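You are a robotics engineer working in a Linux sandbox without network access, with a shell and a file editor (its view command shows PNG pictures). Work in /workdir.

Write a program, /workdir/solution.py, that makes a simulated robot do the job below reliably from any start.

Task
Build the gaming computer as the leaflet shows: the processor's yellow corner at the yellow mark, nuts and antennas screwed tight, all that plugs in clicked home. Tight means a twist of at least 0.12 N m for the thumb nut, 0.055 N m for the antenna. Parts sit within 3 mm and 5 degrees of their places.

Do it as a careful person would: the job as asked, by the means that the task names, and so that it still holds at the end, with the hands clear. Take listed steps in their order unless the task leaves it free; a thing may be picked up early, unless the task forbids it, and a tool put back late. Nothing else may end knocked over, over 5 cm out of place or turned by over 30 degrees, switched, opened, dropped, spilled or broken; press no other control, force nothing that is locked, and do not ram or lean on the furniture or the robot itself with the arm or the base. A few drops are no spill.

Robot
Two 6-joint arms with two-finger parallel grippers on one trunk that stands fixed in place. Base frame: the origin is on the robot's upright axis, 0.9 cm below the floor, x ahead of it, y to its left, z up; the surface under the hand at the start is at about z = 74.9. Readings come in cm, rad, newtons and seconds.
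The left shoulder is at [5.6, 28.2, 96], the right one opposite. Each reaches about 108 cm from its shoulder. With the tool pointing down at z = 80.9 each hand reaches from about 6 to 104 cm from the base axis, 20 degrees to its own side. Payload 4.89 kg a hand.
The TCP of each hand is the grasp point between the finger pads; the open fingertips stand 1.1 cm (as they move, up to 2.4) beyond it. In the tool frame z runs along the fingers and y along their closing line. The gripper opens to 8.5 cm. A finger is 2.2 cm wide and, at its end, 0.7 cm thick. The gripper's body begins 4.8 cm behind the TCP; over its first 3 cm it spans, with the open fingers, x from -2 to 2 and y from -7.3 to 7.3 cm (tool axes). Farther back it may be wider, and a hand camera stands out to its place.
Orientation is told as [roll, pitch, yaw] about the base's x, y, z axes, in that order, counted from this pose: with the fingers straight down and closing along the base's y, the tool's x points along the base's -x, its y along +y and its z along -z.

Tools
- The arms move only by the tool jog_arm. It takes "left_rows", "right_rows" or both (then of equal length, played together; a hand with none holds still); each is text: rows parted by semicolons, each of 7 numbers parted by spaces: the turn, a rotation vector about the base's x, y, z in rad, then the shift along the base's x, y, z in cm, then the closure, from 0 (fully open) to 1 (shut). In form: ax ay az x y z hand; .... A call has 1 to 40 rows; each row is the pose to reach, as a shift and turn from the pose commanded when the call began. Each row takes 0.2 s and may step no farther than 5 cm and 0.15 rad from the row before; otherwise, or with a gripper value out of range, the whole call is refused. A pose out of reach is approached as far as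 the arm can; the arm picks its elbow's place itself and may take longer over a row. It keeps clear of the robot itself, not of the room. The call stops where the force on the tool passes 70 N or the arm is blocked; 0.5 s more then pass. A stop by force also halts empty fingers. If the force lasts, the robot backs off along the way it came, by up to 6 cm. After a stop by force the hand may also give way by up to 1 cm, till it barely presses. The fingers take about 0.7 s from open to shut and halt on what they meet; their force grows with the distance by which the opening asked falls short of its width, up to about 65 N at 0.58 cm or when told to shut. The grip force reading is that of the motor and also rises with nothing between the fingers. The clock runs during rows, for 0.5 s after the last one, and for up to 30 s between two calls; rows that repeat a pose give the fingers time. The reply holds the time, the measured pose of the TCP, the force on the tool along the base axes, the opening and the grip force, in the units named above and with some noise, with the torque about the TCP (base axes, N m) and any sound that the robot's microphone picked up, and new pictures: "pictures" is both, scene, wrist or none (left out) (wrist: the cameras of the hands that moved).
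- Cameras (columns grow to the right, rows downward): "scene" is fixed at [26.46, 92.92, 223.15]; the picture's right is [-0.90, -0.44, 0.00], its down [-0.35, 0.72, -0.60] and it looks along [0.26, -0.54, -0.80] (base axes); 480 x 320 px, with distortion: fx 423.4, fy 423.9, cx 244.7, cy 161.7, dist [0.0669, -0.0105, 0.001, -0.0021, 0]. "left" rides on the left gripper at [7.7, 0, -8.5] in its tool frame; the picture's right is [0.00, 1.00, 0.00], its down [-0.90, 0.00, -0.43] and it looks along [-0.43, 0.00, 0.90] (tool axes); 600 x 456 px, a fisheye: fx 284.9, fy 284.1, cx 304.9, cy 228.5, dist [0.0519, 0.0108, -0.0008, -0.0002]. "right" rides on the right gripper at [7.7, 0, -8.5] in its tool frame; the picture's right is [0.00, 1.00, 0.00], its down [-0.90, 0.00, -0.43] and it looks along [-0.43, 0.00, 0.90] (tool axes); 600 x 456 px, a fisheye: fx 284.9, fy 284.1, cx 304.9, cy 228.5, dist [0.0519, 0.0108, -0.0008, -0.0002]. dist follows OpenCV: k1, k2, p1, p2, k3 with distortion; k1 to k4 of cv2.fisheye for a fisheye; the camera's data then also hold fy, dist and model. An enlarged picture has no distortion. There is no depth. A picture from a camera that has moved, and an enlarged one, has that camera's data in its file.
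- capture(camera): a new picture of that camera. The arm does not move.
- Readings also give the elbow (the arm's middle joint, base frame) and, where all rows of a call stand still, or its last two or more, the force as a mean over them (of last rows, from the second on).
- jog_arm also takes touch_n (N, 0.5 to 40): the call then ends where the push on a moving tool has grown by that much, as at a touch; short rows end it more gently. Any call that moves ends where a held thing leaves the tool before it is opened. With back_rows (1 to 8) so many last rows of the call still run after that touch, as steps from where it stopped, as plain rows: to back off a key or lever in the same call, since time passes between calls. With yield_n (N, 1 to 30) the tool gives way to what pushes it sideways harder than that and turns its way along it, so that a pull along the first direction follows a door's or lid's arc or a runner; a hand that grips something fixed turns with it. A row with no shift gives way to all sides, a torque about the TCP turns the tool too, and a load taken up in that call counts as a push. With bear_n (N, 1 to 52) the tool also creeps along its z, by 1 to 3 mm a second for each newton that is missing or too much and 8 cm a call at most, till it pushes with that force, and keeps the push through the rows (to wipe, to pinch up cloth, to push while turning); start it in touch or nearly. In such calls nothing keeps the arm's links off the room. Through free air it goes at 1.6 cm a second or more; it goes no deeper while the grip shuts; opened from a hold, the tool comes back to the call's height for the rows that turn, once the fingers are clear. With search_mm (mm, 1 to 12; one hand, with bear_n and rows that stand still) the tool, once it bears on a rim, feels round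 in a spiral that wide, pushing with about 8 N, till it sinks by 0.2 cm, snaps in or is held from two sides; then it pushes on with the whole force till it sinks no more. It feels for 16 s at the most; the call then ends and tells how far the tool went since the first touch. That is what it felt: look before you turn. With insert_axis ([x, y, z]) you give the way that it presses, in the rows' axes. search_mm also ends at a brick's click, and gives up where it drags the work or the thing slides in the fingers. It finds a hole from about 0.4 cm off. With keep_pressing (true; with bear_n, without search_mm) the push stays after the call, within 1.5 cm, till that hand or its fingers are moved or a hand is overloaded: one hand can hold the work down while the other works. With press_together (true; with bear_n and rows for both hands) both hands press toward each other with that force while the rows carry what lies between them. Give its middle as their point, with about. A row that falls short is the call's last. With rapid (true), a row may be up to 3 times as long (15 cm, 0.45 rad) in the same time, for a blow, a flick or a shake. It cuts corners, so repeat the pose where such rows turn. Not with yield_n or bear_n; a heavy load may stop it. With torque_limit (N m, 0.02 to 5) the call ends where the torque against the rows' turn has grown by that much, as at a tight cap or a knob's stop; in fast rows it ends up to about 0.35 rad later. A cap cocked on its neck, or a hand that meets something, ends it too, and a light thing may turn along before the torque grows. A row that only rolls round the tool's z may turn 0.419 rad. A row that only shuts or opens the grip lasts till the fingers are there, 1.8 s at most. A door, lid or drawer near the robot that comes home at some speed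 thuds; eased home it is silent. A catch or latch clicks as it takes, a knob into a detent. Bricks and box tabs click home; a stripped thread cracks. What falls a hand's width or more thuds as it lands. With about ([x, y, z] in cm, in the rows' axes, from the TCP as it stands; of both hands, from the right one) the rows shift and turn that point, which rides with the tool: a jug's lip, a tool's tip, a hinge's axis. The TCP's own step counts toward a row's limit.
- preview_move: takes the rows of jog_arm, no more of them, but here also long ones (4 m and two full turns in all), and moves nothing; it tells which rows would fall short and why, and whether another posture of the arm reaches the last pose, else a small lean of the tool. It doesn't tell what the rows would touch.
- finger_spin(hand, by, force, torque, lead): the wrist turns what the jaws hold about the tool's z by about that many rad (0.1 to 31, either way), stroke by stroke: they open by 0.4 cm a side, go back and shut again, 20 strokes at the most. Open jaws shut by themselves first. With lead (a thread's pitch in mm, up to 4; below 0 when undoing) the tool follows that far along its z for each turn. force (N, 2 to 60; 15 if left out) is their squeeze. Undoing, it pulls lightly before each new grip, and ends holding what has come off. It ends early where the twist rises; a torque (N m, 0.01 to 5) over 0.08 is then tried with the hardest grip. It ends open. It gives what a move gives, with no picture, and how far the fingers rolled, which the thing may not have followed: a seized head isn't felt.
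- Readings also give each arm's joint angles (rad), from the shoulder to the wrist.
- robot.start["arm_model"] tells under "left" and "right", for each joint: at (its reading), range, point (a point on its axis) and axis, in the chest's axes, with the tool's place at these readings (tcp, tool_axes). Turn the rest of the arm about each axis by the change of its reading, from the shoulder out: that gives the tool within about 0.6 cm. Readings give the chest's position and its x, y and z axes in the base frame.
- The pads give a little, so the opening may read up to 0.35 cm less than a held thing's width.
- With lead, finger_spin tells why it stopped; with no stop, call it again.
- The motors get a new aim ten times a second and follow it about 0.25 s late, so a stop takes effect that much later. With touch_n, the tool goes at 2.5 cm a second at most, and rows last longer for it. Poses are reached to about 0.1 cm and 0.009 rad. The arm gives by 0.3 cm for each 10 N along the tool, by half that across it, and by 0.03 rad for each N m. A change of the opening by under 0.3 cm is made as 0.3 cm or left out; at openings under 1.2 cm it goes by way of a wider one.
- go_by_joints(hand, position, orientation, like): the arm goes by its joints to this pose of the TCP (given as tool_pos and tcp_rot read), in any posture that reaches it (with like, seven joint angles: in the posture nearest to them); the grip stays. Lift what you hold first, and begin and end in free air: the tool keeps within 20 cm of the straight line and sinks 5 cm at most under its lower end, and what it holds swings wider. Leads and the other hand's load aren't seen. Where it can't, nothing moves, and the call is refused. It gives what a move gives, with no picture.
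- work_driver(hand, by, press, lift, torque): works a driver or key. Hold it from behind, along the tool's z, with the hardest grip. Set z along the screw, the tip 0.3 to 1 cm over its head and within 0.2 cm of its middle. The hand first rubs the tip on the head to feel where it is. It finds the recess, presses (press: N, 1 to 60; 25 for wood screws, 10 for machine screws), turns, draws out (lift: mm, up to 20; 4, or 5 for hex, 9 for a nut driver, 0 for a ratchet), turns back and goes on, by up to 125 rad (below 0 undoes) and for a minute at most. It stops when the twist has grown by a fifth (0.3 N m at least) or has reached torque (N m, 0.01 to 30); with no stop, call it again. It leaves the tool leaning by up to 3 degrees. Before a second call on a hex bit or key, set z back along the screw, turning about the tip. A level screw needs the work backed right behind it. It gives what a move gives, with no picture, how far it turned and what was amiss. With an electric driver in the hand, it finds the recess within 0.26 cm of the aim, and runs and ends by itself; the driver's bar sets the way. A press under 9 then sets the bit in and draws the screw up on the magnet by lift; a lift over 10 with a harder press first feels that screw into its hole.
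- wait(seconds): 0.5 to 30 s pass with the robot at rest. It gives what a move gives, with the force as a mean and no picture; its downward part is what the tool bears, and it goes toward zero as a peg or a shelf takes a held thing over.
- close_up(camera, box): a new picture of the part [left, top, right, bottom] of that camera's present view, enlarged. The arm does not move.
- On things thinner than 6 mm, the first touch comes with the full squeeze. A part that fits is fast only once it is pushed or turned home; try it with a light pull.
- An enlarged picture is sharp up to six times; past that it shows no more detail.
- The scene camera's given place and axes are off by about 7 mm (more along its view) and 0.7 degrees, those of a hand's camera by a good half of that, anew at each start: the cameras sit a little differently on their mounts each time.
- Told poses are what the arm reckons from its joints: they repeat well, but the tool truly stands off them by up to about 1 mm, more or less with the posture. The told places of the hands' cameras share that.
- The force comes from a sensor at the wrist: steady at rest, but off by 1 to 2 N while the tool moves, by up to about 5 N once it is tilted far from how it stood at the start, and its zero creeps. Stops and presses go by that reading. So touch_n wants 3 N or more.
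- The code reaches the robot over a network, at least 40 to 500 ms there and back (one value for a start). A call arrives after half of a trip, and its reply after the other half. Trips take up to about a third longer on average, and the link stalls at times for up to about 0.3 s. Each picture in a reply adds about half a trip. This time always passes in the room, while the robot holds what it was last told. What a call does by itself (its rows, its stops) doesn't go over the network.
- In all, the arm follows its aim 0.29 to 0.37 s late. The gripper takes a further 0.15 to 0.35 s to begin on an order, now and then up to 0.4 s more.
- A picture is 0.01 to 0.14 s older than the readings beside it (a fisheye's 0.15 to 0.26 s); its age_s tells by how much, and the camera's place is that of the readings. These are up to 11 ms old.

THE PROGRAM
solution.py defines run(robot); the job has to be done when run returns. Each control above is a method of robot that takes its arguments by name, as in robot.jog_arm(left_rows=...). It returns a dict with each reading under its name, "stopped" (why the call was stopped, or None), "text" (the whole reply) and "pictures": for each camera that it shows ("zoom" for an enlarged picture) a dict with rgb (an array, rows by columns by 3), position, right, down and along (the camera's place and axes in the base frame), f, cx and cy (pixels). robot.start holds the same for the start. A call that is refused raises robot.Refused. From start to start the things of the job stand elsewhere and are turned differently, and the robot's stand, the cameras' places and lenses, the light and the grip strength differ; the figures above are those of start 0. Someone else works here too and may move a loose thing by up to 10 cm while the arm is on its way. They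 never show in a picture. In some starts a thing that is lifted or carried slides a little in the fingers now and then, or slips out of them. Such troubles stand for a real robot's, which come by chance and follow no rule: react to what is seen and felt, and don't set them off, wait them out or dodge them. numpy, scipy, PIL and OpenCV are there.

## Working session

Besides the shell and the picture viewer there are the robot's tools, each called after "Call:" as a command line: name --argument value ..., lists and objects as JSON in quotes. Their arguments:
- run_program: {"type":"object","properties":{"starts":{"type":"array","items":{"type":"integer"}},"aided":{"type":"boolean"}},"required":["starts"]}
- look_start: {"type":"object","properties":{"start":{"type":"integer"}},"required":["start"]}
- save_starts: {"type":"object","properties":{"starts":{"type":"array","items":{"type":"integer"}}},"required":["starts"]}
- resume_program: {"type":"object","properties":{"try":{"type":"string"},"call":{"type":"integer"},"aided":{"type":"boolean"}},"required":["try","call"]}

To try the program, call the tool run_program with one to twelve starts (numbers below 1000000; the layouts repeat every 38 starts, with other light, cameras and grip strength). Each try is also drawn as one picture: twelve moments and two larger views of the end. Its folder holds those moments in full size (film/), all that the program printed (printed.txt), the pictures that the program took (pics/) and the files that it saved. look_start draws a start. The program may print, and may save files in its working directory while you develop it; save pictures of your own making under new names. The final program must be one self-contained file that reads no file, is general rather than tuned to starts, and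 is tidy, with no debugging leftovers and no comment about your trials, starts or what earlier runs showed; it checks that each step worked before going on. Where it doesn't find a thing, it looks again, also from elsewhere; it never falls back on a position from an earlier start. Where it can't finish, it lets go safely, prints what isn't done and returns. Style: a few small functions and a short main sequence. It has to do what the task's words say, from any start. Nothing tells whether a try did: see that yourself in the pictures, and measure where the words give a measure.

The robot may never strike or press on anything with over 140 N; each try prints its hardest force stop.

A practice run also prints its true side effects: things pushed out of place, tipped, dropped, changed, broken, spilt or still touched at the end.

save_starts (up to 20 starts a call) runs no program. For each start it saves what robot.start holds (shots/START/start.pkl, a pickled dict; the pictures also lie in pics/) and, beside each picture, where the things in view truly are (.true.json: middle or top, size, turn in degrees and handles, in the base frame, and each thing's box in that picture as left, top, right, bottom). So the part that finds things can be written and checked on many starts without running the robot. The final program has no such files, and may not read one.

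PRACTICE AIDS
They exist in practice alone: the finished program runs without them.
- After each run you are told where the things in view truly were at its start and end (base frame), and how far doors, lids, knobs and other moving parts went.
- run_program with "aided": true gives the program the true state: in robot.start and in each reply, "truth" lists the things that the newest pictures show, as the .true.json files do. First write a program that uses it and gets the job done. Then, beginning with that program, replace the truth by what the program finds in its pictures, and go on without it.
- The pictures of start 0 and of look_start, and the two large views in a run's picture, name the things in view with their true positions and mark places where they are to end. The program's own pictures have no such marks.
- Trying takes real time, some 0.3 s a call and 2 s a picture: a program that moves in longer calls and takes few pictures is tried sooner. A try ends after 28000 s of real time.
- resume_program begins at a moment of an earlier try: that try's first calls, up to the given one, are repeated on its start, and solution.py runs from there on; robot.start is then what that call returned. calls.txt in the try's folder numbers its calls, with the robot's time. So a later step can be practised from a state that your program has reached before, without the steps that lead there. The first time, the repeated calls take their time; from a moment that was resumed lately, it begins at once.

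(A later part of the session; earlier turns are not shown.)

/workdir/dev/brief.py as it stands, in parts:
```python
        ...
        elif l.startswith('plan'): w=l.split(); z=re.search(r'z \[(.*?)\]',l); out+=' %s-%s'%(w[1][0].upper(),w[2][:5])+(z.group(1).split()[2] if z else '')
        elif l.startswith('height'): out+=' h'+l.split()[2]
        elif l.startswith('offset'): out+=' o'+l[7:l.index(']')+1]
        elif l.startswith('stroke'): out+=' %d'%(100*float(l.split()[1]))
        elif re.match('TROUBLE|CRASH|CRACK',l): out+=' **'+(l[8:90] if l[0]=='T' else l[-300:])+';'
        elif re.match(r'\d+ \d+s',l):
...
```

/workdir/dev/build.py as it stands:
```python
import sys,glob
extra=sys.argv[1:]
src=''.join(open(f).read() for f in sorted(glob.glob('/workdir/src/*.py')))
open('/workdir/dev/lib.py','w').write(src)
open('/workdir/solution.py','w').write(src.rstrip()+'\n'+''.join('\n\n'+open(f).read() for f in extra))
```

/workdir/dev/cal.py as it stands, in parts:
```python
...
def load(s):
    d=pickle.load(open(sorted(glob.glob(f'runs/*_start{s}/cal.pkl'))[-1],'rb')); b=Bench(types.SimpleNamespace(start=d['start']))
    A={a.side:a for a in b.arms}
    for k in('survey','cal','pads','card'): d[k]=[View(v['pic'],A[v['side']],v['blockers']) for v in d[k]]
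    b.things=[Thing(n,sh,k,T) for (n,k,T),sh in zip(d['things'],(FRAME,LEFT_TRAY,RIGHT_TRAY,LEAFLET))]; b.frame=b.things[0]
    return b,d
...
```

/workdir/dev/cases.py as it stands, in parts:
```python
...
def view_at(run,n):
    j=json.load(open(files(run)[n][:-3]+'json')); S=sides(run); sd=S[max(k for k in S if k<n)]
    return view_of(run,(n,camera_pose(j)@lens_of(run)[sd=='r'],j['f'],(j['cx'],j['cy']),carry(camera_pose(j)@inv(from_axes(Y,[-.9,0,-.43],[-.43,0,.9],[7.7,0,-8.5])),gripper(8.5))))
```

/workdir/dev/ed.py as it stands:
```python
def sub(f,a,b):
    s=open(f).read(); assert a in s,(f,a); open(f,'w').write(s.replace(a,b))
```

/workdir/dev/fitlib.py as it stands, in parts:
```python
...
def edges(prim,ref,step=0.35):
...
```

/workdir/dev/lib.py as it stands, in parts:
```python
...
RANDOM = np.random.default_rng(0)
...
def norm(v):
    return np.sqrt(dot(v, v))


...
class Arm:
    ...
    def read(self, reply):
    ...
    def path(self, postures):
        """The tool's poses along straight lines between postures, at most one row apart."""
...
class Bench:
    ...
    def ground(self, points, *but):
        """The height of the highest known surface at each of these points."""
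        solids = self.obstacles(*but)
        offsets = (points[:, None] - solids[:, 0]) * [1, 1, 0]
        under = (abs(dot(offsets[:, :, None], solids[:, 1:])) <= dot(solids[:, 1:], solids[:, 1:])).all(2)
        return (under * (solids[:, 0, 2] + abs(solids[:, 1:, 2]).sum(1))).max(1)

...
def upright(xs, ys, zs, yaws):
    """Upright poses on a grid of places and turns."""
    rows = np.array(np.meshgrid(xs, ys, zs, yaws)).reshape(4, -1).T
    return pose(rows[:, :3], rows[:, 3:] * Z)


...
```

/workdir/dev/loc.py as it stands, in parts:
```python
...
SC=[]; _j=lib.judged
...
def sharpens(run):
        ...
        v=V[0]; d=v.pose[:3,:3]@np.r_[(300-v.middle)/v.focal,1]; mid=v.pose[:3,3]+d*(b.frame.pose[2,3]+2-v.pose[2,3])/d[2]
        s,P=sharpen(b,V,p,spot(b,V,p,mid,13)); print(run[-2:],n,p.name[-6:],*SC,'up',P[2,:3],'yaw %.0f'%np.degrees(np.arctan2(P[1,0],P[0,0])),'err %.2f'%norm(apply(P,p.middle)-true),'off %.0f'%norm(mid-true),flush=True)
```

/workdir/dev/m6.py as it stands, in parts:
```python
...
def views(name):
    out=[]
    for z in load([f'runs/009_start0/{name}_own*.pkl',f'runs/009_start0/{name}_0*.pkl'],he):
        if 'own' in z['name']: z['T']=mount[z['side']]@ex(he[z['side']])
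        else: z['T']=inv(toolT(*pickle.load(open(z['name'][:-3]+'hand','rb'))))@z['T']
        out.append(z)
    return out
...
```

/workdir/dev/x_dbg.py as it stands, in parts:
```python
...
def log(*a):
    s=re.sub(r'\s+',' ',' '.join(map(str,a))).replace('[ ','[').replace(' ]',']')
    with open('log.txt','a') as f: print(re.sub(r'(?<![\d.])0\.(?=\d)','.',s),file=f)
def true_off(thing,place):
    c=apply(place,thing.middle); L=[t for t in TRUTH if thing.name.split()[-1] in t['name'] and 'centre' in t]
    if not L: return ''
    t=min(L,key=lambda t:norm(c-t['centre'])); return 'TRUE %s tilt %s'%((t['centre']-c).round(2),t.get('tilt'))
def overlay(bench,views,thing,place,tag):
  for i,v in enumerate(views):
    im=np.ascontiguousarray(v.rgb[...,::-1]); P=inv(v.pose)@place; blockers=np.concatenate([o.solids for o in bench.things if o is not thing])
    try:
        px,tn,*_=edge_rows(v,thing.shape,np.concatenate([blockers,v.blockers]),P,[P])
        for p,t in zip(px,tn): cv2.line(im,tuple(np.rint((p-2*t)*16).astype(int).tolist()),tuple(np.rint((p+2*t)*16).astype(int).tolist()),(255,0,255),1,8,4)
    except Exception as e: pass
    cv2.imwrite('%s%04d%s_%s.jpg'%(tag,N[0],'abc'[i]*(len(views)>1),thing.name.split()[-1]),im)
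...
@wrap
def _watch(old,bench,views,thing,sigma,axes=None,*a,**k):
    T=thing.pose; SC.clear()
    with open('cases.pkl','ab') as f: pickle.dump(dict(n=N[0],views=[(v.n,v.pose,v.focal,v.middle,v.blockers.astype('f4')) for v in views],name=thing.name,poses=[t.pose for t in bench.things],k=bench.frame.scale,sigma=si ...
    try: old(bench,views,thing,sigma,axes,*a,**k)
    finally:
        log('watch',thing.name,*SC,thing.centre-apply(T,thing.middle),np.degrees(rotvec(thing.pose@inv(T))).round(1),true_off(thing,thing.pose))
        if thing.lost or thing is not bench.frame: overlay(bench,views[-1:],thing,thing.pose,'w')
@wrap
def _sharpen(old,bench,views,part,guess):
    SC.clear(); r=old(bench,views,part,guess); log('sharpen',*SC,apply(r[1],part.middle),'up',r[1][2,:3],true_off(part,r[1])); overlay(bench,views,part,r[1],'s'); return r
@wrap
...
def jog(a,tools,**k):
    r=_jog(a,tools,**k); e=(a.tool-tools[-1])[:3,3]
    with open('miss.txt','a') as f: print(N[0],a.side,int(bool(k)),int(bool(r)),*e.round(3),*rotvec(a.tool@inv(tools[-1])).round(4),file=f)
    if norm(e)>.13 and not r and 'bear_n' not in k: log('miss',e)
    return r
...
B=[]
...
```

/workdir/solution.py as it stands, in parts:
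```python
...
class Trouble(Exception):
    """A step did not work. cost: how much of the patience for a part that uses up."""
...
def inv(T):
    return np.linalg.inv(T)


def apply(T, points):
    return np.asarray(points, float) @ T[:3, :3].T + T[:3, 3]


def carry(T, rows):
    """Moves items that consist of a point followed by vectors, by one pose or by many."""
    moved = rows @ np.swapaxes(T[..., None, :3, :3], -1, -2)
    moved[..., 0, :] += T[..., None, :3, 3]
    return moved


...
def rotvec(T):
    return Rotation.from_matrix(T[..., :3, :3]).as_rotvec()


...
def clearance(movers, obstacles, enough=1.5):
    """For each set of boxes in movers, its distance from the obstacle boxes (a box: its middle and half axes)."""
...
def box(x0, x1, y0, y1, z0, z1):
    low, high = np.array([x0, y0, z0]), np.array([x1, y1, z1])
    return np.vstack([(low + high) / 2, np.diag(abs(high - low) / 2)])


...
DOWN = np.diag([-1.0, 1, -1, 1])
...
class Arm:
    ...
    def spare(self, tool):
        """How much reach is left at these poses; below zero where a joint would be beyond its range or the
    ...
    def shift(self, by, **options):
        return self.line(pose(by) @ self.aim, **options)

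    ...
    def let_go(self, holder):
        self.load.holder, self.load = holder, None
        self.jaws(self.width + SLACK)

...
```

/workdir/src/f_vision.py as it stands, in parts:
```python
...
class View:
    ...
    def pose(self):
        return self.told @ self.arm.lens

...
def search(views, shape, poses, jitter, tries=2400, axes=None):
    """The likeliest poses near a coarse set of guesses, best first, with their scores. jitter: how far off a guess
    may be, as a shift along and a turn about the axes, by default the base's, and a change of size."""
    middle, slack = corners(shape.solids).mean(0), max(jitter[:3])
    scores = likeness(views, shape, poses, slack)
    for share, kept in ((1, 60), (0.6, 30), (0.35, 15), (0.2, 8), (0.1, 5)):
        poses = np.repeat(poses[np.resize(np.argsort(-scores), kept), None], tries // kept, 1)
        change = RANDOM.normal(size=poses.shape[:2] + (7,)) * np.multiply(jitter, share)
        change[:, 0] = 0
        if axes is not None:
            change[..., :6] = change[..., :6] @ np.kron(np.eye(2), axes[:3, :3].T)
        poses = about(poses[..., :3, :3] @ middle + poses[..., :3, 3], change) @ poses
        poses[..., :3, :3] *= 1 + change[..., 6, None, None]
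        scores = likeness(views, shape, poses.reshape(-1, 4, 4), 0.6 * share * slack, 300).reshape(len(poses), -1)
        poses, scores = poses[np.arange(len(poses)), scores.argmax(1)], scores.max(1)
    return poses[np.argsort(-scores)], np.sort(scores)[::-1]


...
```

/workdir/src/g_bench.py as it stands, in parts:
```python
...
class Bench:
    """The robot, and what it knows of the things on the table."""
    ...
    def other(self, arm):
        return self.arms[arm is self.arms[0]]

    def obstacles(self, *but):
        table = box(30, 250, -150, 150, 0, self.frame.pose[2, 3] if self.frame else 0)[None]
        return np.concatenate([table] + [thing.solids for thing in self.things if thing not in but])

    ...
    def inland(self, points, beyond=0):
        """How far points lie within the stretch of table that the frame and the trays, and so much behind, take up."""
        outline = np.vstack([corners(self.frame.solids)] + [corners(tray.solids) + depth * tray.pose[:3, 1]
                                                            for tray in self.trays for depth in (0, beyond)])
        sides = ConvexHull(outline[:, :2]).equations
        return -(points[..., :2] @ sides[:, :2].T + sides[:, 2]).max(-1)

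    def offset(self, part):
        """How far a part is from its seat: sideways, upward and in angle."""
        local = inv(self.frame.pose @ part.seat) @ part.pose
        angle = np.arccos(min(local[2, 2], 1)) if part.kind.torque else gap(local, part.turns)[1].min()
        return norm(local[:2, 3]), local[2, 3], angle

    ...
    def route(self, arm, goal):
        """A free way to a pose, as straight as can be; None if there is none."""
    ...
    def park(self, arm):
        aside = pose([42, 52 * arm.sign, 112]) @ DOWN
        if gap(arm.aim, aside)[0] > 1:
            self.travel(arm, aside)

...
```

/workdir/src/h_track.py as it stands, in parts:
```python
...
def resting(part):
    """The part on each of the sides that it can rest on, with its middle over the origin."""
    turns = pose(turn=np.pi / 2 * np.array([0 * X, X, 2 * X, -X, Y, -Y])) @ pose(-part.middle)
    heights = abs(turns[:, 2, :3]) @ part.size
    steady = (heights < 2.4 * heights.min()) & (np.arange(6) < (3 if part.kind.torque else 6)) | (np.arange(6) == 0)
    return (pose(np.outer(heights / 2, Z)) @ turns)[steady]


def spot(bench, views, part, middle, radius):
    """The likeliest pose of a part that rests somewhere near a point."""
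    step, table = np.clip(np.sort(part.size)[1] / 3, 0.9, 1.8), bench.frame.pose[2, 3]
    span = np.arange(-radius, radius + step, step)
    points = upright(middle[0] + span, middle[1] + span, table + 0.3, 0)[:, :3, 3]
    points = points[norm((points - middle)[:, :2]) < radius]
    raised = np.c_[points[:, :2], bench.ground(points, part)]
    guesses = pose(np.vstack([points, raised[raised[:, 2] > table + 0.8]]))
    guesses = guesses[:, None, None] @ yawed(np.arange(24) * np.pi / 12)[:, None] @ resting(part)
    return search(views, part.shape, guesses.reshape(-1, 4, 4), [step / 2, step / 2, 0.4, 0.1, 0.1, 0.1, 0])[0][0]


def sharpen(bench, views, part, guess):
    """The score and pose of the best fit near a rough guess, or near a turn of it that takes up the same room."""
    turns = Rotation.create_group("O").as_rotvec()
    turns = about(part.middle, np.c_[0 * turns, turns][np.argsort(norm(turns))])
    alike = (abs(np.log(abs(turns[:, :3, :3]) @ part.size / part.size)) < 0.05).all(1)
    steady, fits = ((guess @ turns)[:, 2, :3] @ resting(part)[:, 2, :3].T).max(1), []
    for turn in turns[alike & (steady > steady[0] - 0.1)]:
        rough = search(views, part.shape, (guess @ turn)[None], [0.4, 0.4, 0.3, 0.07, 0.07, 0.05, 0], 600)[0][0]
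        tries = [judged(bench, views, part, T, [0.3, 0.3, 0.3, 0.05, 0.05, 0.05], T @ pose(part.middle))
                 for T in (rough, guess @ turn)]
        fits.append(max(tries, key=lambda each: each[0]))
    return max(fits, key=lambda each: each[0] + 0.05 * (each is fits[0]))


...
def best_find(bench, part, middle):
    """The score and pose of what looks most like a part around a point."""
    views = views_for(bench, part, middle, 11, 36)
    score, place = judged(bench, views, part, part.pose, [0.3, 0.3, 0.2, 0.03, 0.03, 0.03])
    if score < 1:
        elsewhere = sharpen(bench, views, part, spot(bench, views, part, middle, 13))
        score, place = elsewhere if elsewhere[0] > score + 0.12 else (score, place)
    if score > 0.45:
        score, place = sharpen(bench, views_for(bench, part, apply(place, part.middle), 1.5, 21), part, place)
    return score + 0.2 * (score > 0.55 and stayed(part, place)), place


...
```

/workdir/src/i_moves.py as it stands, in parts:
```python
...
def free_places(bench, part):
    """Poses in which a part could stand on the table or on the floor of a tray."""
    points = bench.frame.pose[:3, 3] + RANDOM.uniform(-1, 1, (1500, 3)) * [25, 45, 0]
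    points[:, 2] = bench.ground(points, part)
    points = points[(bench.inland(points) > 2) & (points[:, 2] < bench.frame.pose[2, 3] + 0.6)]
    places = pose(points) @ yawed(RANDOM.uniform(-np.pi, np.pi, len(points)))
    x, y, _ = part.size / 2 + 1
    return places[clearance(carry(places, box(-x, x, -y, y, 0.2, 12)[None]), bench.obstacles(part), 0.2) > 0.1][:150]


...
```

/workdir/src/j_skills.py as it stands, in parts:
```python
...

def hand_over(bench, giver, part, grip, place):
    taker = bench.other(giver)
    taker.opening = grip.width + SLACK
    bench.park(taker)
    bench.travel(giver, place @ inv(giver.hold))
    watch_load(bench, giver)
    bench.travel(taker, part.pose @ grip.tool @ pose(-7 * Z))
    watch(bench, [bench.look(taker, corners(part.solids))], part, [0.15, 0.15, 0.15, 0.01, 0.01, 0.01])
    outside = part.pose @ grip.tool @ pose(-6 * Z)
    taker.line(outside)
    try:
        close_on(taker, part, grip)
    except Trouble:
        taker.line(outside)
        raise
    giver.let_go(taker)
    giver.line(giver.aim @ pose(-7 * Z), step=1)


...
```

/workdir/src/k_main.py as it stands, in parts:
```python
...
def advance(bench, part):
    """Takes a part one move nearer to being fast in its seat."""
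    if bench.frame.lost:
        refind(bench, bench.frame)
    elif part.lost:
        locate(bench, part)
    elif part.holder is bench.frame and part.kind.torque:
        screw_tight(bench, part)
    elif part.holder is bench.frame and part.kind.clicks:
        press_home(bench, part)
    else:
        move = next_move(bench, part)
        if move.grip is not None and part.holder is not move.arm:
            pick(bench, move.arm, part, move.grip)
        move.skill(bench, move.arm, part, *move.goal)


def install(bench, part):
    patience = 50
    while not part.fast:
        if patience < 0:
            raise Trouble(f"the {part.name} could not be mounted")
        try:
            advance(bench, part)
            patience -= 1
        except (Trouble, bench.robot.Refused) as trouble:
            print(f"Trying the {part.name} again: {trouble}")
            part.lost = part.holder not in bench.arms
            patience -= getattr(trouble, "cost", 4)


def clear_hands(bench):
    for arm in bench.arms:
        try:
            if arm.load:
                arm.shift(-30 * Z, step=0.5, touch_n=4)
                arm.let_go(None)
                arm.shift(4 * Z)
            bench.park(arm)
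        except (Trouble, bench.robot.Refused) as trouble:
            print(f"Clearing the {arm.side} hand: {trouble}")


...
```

View /workdir/dev/m.png

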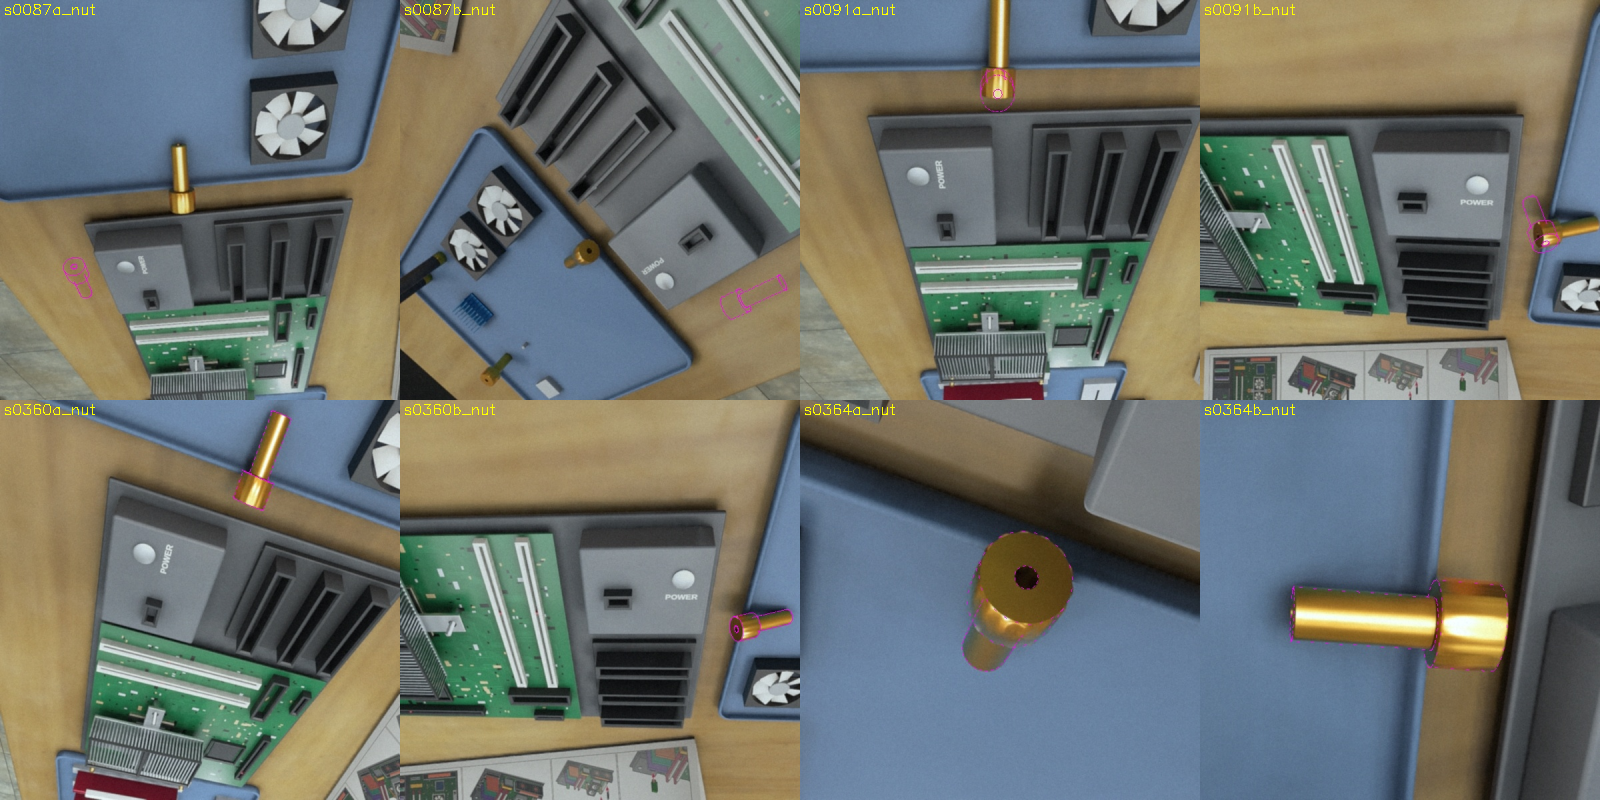

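```bash
cd /workdir && cat > /tmp/e4.py <<'E'
import sys,re; sys.path.insert(0,'/workdir/dev')
from ed import sub
t='src/h_track.py'
s=open(t).read()
a=s.index('def spot'); b=s.index('def sharpen')
s=s[:a]+'''def dropped(bench, part, places):
    """These poses of a part, each let down onto the known surfaces and leaned till it lies low."""
    low, cell, span = places[:, :3, 3].mean(0) - 25, 0.25, np.arange(200)
    relief = np.array([bench.ground(low + cell * (column * X + np.outer(span, Y)), part) for column in span])
    points = part.shape.edges[np.linspace(0, len(part.shape.edges) - 1, 50).astype(int), 0] - part.middle
    middles, turns = places[:, :3] @ np.r_[part.middle, 1], places @ pose(part.middle)
    turns[:, :3, 3], middles[:, 2] = 0, np.inf
    for lean in (0, 0.3, 0.3, 0.3, 0.2, 0.2, 0.2, 0.1, 0.1, 0.1):
        leaned = pose(turn=lean * RANDOM.normal(size=middles.shape) * [1, 1, 0]) @ turns
        x, y, z = np.tensordot(leaned[:, :3, :3], points, (2, 1)).swapaxes(0, 1)
        columns, rows = ((middles[:, :2] - low[:2]).T[..., None] + [x, y]) / cell + 0.5
        heights = (relief[columns.astype(int), rows.astype(int)] - z).max(1)
        lower = heights < middles[:, 2]
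        turns[lower], middles[lower, 2] = leaned[lower], heights[lower]
    return pose(middles) @ turns @ pose(-part.middle)


def spot(bench, views, part, middle, radius):
    """The likeliest poses of a part that rests somewhere near a point."""
    step = np.clip(np.sort(part.size)[1] / 3, 0.9, 1.8)
    span = np.arange(-radius, radius + step, step)
    guesses = upright(middle[0] + span, middle[1] + span, 0, np.arange(24) * np.pi / 12)
    guesses = guesses[norm(guesses[:, :2, 3] - middle[:2]) < radius, None] @ resting(part)
    guesses = dropped(bench, part, guesses.reshape(-1, 4, 4))
    return search(views, part.shape, guesses, [step / 2, step / 2, 0.3, 0.15, 0.15, 0.12, 0], 7200)[0]


'''+s[b:]
open(t,'w').write(s)
sub(t,'''        elsewhere = sharpen(bench, views, part, spot(bench, views, part, middle, 13))
''','''        elsewhere = sharpen(bench, views, part, spot(bench, views, part, middle, 13)[0])
''')
f='src/f_vision.py'
sub(f,'''    for share, kept in ((1, 60), (0.6, 30), (0.35, 15), (0.2, 8), (0.1, 5)):
        poses = np.repeat(poses[np.resize(np.argsort(-scores), kept), None], tries // kept, 1)
''','''    for share, each in ((1, 40), (0.6, 80), (0.35, 160), (0.2, 300), (0.1, 480)):
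        poses = np.repeat(poses[np.resize(np.argsort(-scores), tries // each), None], each, 1)
''')
sub('dev/loc.py','spot(b,V,p,mid,13)','spot(b,V,p,mid,13)[0]')
E
python /tmp/e4.py; python dev/build.py; cat > dev/t.py <<'E'
from loc import *
import time
run='runs/019_start24'
L=list(sharpens(run)); true=[x for x in L if 'nut' in x[2].name][-1][4]; print(true)
_l=lib.likeness
def l(views,shape,poses,slack,*a):
    s=_l(views,shape,poses,slack,*a)
    if len(poses)>5000:
        d=norm(poses[:,:3]@np.r_[p.middle,1]-true); o=np.argsort(-s); r=np.nonzero((d[o]<.8)&(abs(poses[o,2,2]-.37)<.3))[0]
        print('  n',len(poses),'slack %.2f'%slack,'top %.2f'%s.max(),'true rank',r[:3],s[o[r[:1]]])
    return s
lib.likeness=l
for n,b,p,ns,_ in L[:2]:
    V=[view_at(run,k) for k in ns]
    for v in V: v.blockers=np.concatenate([v.blockers]+[o.solids for o in b.parts if norm(o.tint-p.tint)<.25 and o is not p])
    t0=time.time(); P=spot(b,V,p,true+[3,-4,0],13); print(n,norm(P[:,:3]@np.r_[p.middle,1]-true),time.time()-t0)
E
python dev/t.py
```

```text
[84.1 12.  74.9]
  n 46656 slack 0.45 top 1.38 true rank [ 0  3 76] [1.38]
  n 7200 slack 0.27 top 1.69 true rank [2 3 4] [1.64]
  n 7200 slack 0.16 top 1.88 true rank [0 1 3] [1.88]
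  n 7200 slack 0.09 top 2.26 true rank [0 2 3] [2.26]
  n 7200 slack 0.05 top 2.10 true rank [1 3 4] [2.09]
  n 7200 slack 0.03 top 1.97 true rank [0 1 2] [1.97]
86 [0.7  0.67 0.73 0.81 0.83 0.2  0.38 2.14 1.92 1.99 1.86 2.47 2.39 2.12 2.52] 13.817915916442871
  n 46656 slack 0.45 top 1.45 true rank [14 28 38] [1.21]
  n 7200 slack 0.27 top 1.62 true rank [0 1 3] [1.62]
  n 7200 slack 0.16 top 1.69 true rank [0 1 2] [1.69]
  n 7200 slack 0.09 top 1.64 true rank [0 1 2] [1.64]
  n 7200 slack 0.05 top 1.51 true rank [0 1 2] [1.51]
  n 7200 slack 0.03 top 1.55 true rank [0 1 2] [1.55]
90 [0.25 0.22 0.33 0.27 0.3  0.29 0.22 0.3  0.37 0.26 0.26 0.38 0.25 2.28 2.19] 13.571837425231934
```

```bash
cd /workdir && cat > /tmp/e5.py <<'E'
import sys,re; sys.path.insert(0,'/workdir/dev')
from ed import sub
t='src/h_track.py'
sub(t,'The likeliest poses of a part that','The likeliest pose of a part that')
sub(t,'0.12, 0], 7200)[0]\n','0.12, 0], 7200)[0][0]\n')
sub(t,'middle, 13)[0])','middle, 13))')
sub(t,'if score > 0.45:\n        score, place = sharpen','if score > 0.4:\n        score, place = sharpen')
sub('dev/loc.py','spot(b,V,p,mid,13)[0]','spot(b,V,p,mid,13)')
sub('src/j_skills.py','''def hand_over(''','''def lay_down(bench, arm):
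    """Lowers the held part onto the freest spot, however it lies in the fingers, and lets go."""
    points = bench.scattered(6)
    tools = pose(points + 20 * Z) @ DOWN
    room = clearance(carry(pose(points), box(-1, 1, -1, 1, 0, 12)[None]), bench.obstacles(arm.load, *bench.trays)[1:], 15)
    bench.park(bench.other(arm))
    bench.travel(arm, tools[(room * (arm.spare(tools) > 0)).argmax()])
    arm.shift(-20 * Z, step=0.6, touch_n=4)
    arm.let_go(None)
    arm.shift(8 * Z, step=0.8)


def hand_over(''')
sub('src/i_moves.py','''    points = bench.frame.pose[:3, 3] + RANDOM.uniform(-1, 1, (1500, 3)) * [25, 45, 0]
    points[:, 2] = bench.ground(points, part)
    points = points[(bench.inland(points) > 2) & (points[:, 2] < bench.frame.pose[2, 3] + 0.6)]
''','''    points = bench.scattered(2)
    points[:, 2] = bench.ground(points, part)
    points = points[points[:, 2] < bench.frame.pose[2, 3] + 0.6]
''')
sub('src/g_bench.py','''    def offset(self''','''    def scattered(self, margin):
        """Points all over that stretch of table, so far within it."""
        points = self.frame.pose[:3, 3] + RANDOM.uniform(-1, 1, (1500, 3)) * [25, 45, 0]
        return points[self.inland(points) > margin]

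    def offset(self''')
k='src/k_main.py'
sub(k,'''    elif part.lost:
''','''    elif part.lost and part.holder in bench.arms:
        lay_down(bench, part.holder)
    elif part.lost:
''')
sub(k,'patience = 50','patience, fumbles = 70, 0')
sub(k,'''            part.lost = part.holder not in bench.arms
''','''            fumbles = fumbles + 1 if part.holder in bench.arms else 0
            part.lost = not 0 < fumbles < 5
''')
sub(k,'''                arm.shift(-30 * Z, step=0.5, touch_n=4)
                arm.let_go(None)
                arm.shift(4 * Z)
''','''                lay_down(bench, arm)
''')
d='dev/x_dbg.py'
s=open(d).read()
a=s.index('@wrap\ndef _watch('); b=s.index('@wrap\ndef _sharpen')
s=s[:a]+'''def record(bench,views,thing,sigma,axes,**k):
    with open('cases.pkl','ab') as f: pickle.dump(dict(n=N[0],views=[(v.n,v.pose,v.focal,v.middle,v.blockers.astype('f4')) for v in views],name=thing.name,poses=[t.pose for t in bench.things],k=bench.frame.scale,sigma=sigma,axes=axes,truth=[t for t in TRUTH if thing.name.split()[-1] in t['name']],**k),f)
def moved(thing,A,B): return apply(B,thing.middle)-apply(A,thing.middle),np.degrees(rotvec(B@inv(A))).round(1),true_off(thing,B)
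@wrap
def _watch(old,bench,views,thing,sigma,*a,**k):
    T=thing.pose; SC.clear(); record(bench,views,thing,sigma,None,kind='watch')
    try: old(bench,views,thing,sigma,*a,**k)
    finally:
        log('watch',thing.name,*SC,*moved(thing,T,thing.pose))
        if thing.lost or thing is not bench.frame: overlay(bench,views[-1:],thing,thing.pose,'w')
@wrap
def _in_grip(old,bench,arm,view,guess,doubt):
    SC.clear(); record(bench,[view],arm.load,doubt*np.array([1,.1,1,.05,.25,.05]),arm.pads,kind='grip',guess=guess); r=old(bench,arm,view,guess,doubt)
    log('in_grip',*SC,*moved(arm.load,guess,r[1])); overlay(bench,[view],arm.load,r[1],'w'); return r
SV=[]
@wrap
def _side_view(old,bench,arm):
    SV[:]=[old(bench,arm)]; record(bench,SV,arm.load,None,arm.pads,kind='side'); return SV[0]
@wrap
def _seen_from_aside(old,bench,arm):
    SC.clear(); SV.clear(); p=arm.load; P=p.pose
    try: P=old(bench,arm); return P
    finally: log('aside',*SC,*moved(p,p.pose,P)); overlay(bench,SV,p,P,'a')
@wrap
def _spot(old,bench,views,part,middle,radius):
    record(bench,views,part,None,None,kind='spot',middle=middle); return old(bench,views,part,middle,radius)
'''+s[b:]
s=s.replace("SC.clear(); r=old(bench,views,part,guess);","SC.clear(); record(bench,views,part,None,None,kind='sharpen',guess=guess); r=old(bench,views,part,guess);")
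open(d,'w').write(s)
sub('dev/brief.py',"        elif l.startswith('height')","        elif l.startswith('aside'): w=l.split(); out+=' A('+w[1][-3:]+' '+w[2][-3:]+')'\n        elif l.startswith('sharpen'): out+=' S%d'%(100*max(float(x) for x in re.findall(r'/(-?[\\d.]+)',l)))\n        elif l.startswith('height')")
sub('dev/brief.py',"l[8:90] if","re.sub(r'(the )?(first |second )?(thumb nut|memory stick|graphics card|fan|antenna|heat sink|processor|cooler) ','',l)[8:44] if")
E
python /tmp/e5.py; cat > dev/x_sub.py <<'E'
DR=np.random.default_rng(0); DROP=set(); SUB=set()
@wrap
def _look_around(old,b):
    global DR
    DR=np.random.default_rng(int(abs(sum(b.robot.start['left_tool_pos']))*100)); old(b)
    SUB.update(ALWAYS); 
    for group in DROPS: DROP.add(str(DR.choice(group)))
    SUB.update(DROP)
    if any('nut' in n or 'fan' in n for n in SUB): SUB.update(['cooler'])
    if 'cooler' in SUB: SUB.add('processor')
@wrap
def _install(old,b,p):
    if p.name not in SUB: return
    FINDS[0]=0
    try: old(b,p)
    except Trouble as e: log('TROUBLE',N[0],'GAVE UP'); clear_hands(b)
FINDS=[0]
@wrap
def _best_find(old,*a):
    FINDS[0]+=1
    if FINDS[0]>9: raise Trouble('too many looks',cost=100)
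    return old(*a)
_travel=Bench.travel
def travel(b,arm,goal):
    if arm.load and arm.load.name in DROP:
        DROP.remove(arm.load.name); tools=b.route(arm,goal); i=DR.integers(len(tools)); log('DROP at',i,len(tools))
        arm.jog(tools[:i]); arm.opening=arm.width+1; arm.jog([*tools[i:],goal,goal])
    _travel(b,arm,goal)
Bench.travel=travel
E
cat > dev/x_cfg.py <<'E'
ALWAYS=['heat sink','first memory stick','second memory stick','graphics card','flash key']
DROPS=[['processor','cooler','first thumb nut','first fan']]
CAP=1900
E
python dev/build.py dev/x_dbg.py dev/x_sub.py dev/x_cfg.py && python -c "import ast;ast.parse(open('solution.py').read())" && (ONLY=11 python dev/sim.py 0 5 13 & python dev/sim.py 24; wait)
```

```text
0 ca:R30
5 ca:R38
13 ca:Rp-16/5Rh6L8(9s)
24 pr:L0 co:L7 nu:L7/r0:195 nu:L0/r0:195 fa:L0 fa:L15r si:Ld3R7 st:R0 st:R0 mo:R0 ca:R7 ca:Rh10Lh4R0 dr:R7 dr:R23 dr:R15 ke:R0 an:L15/r0:195 an:L23/r0:195
```

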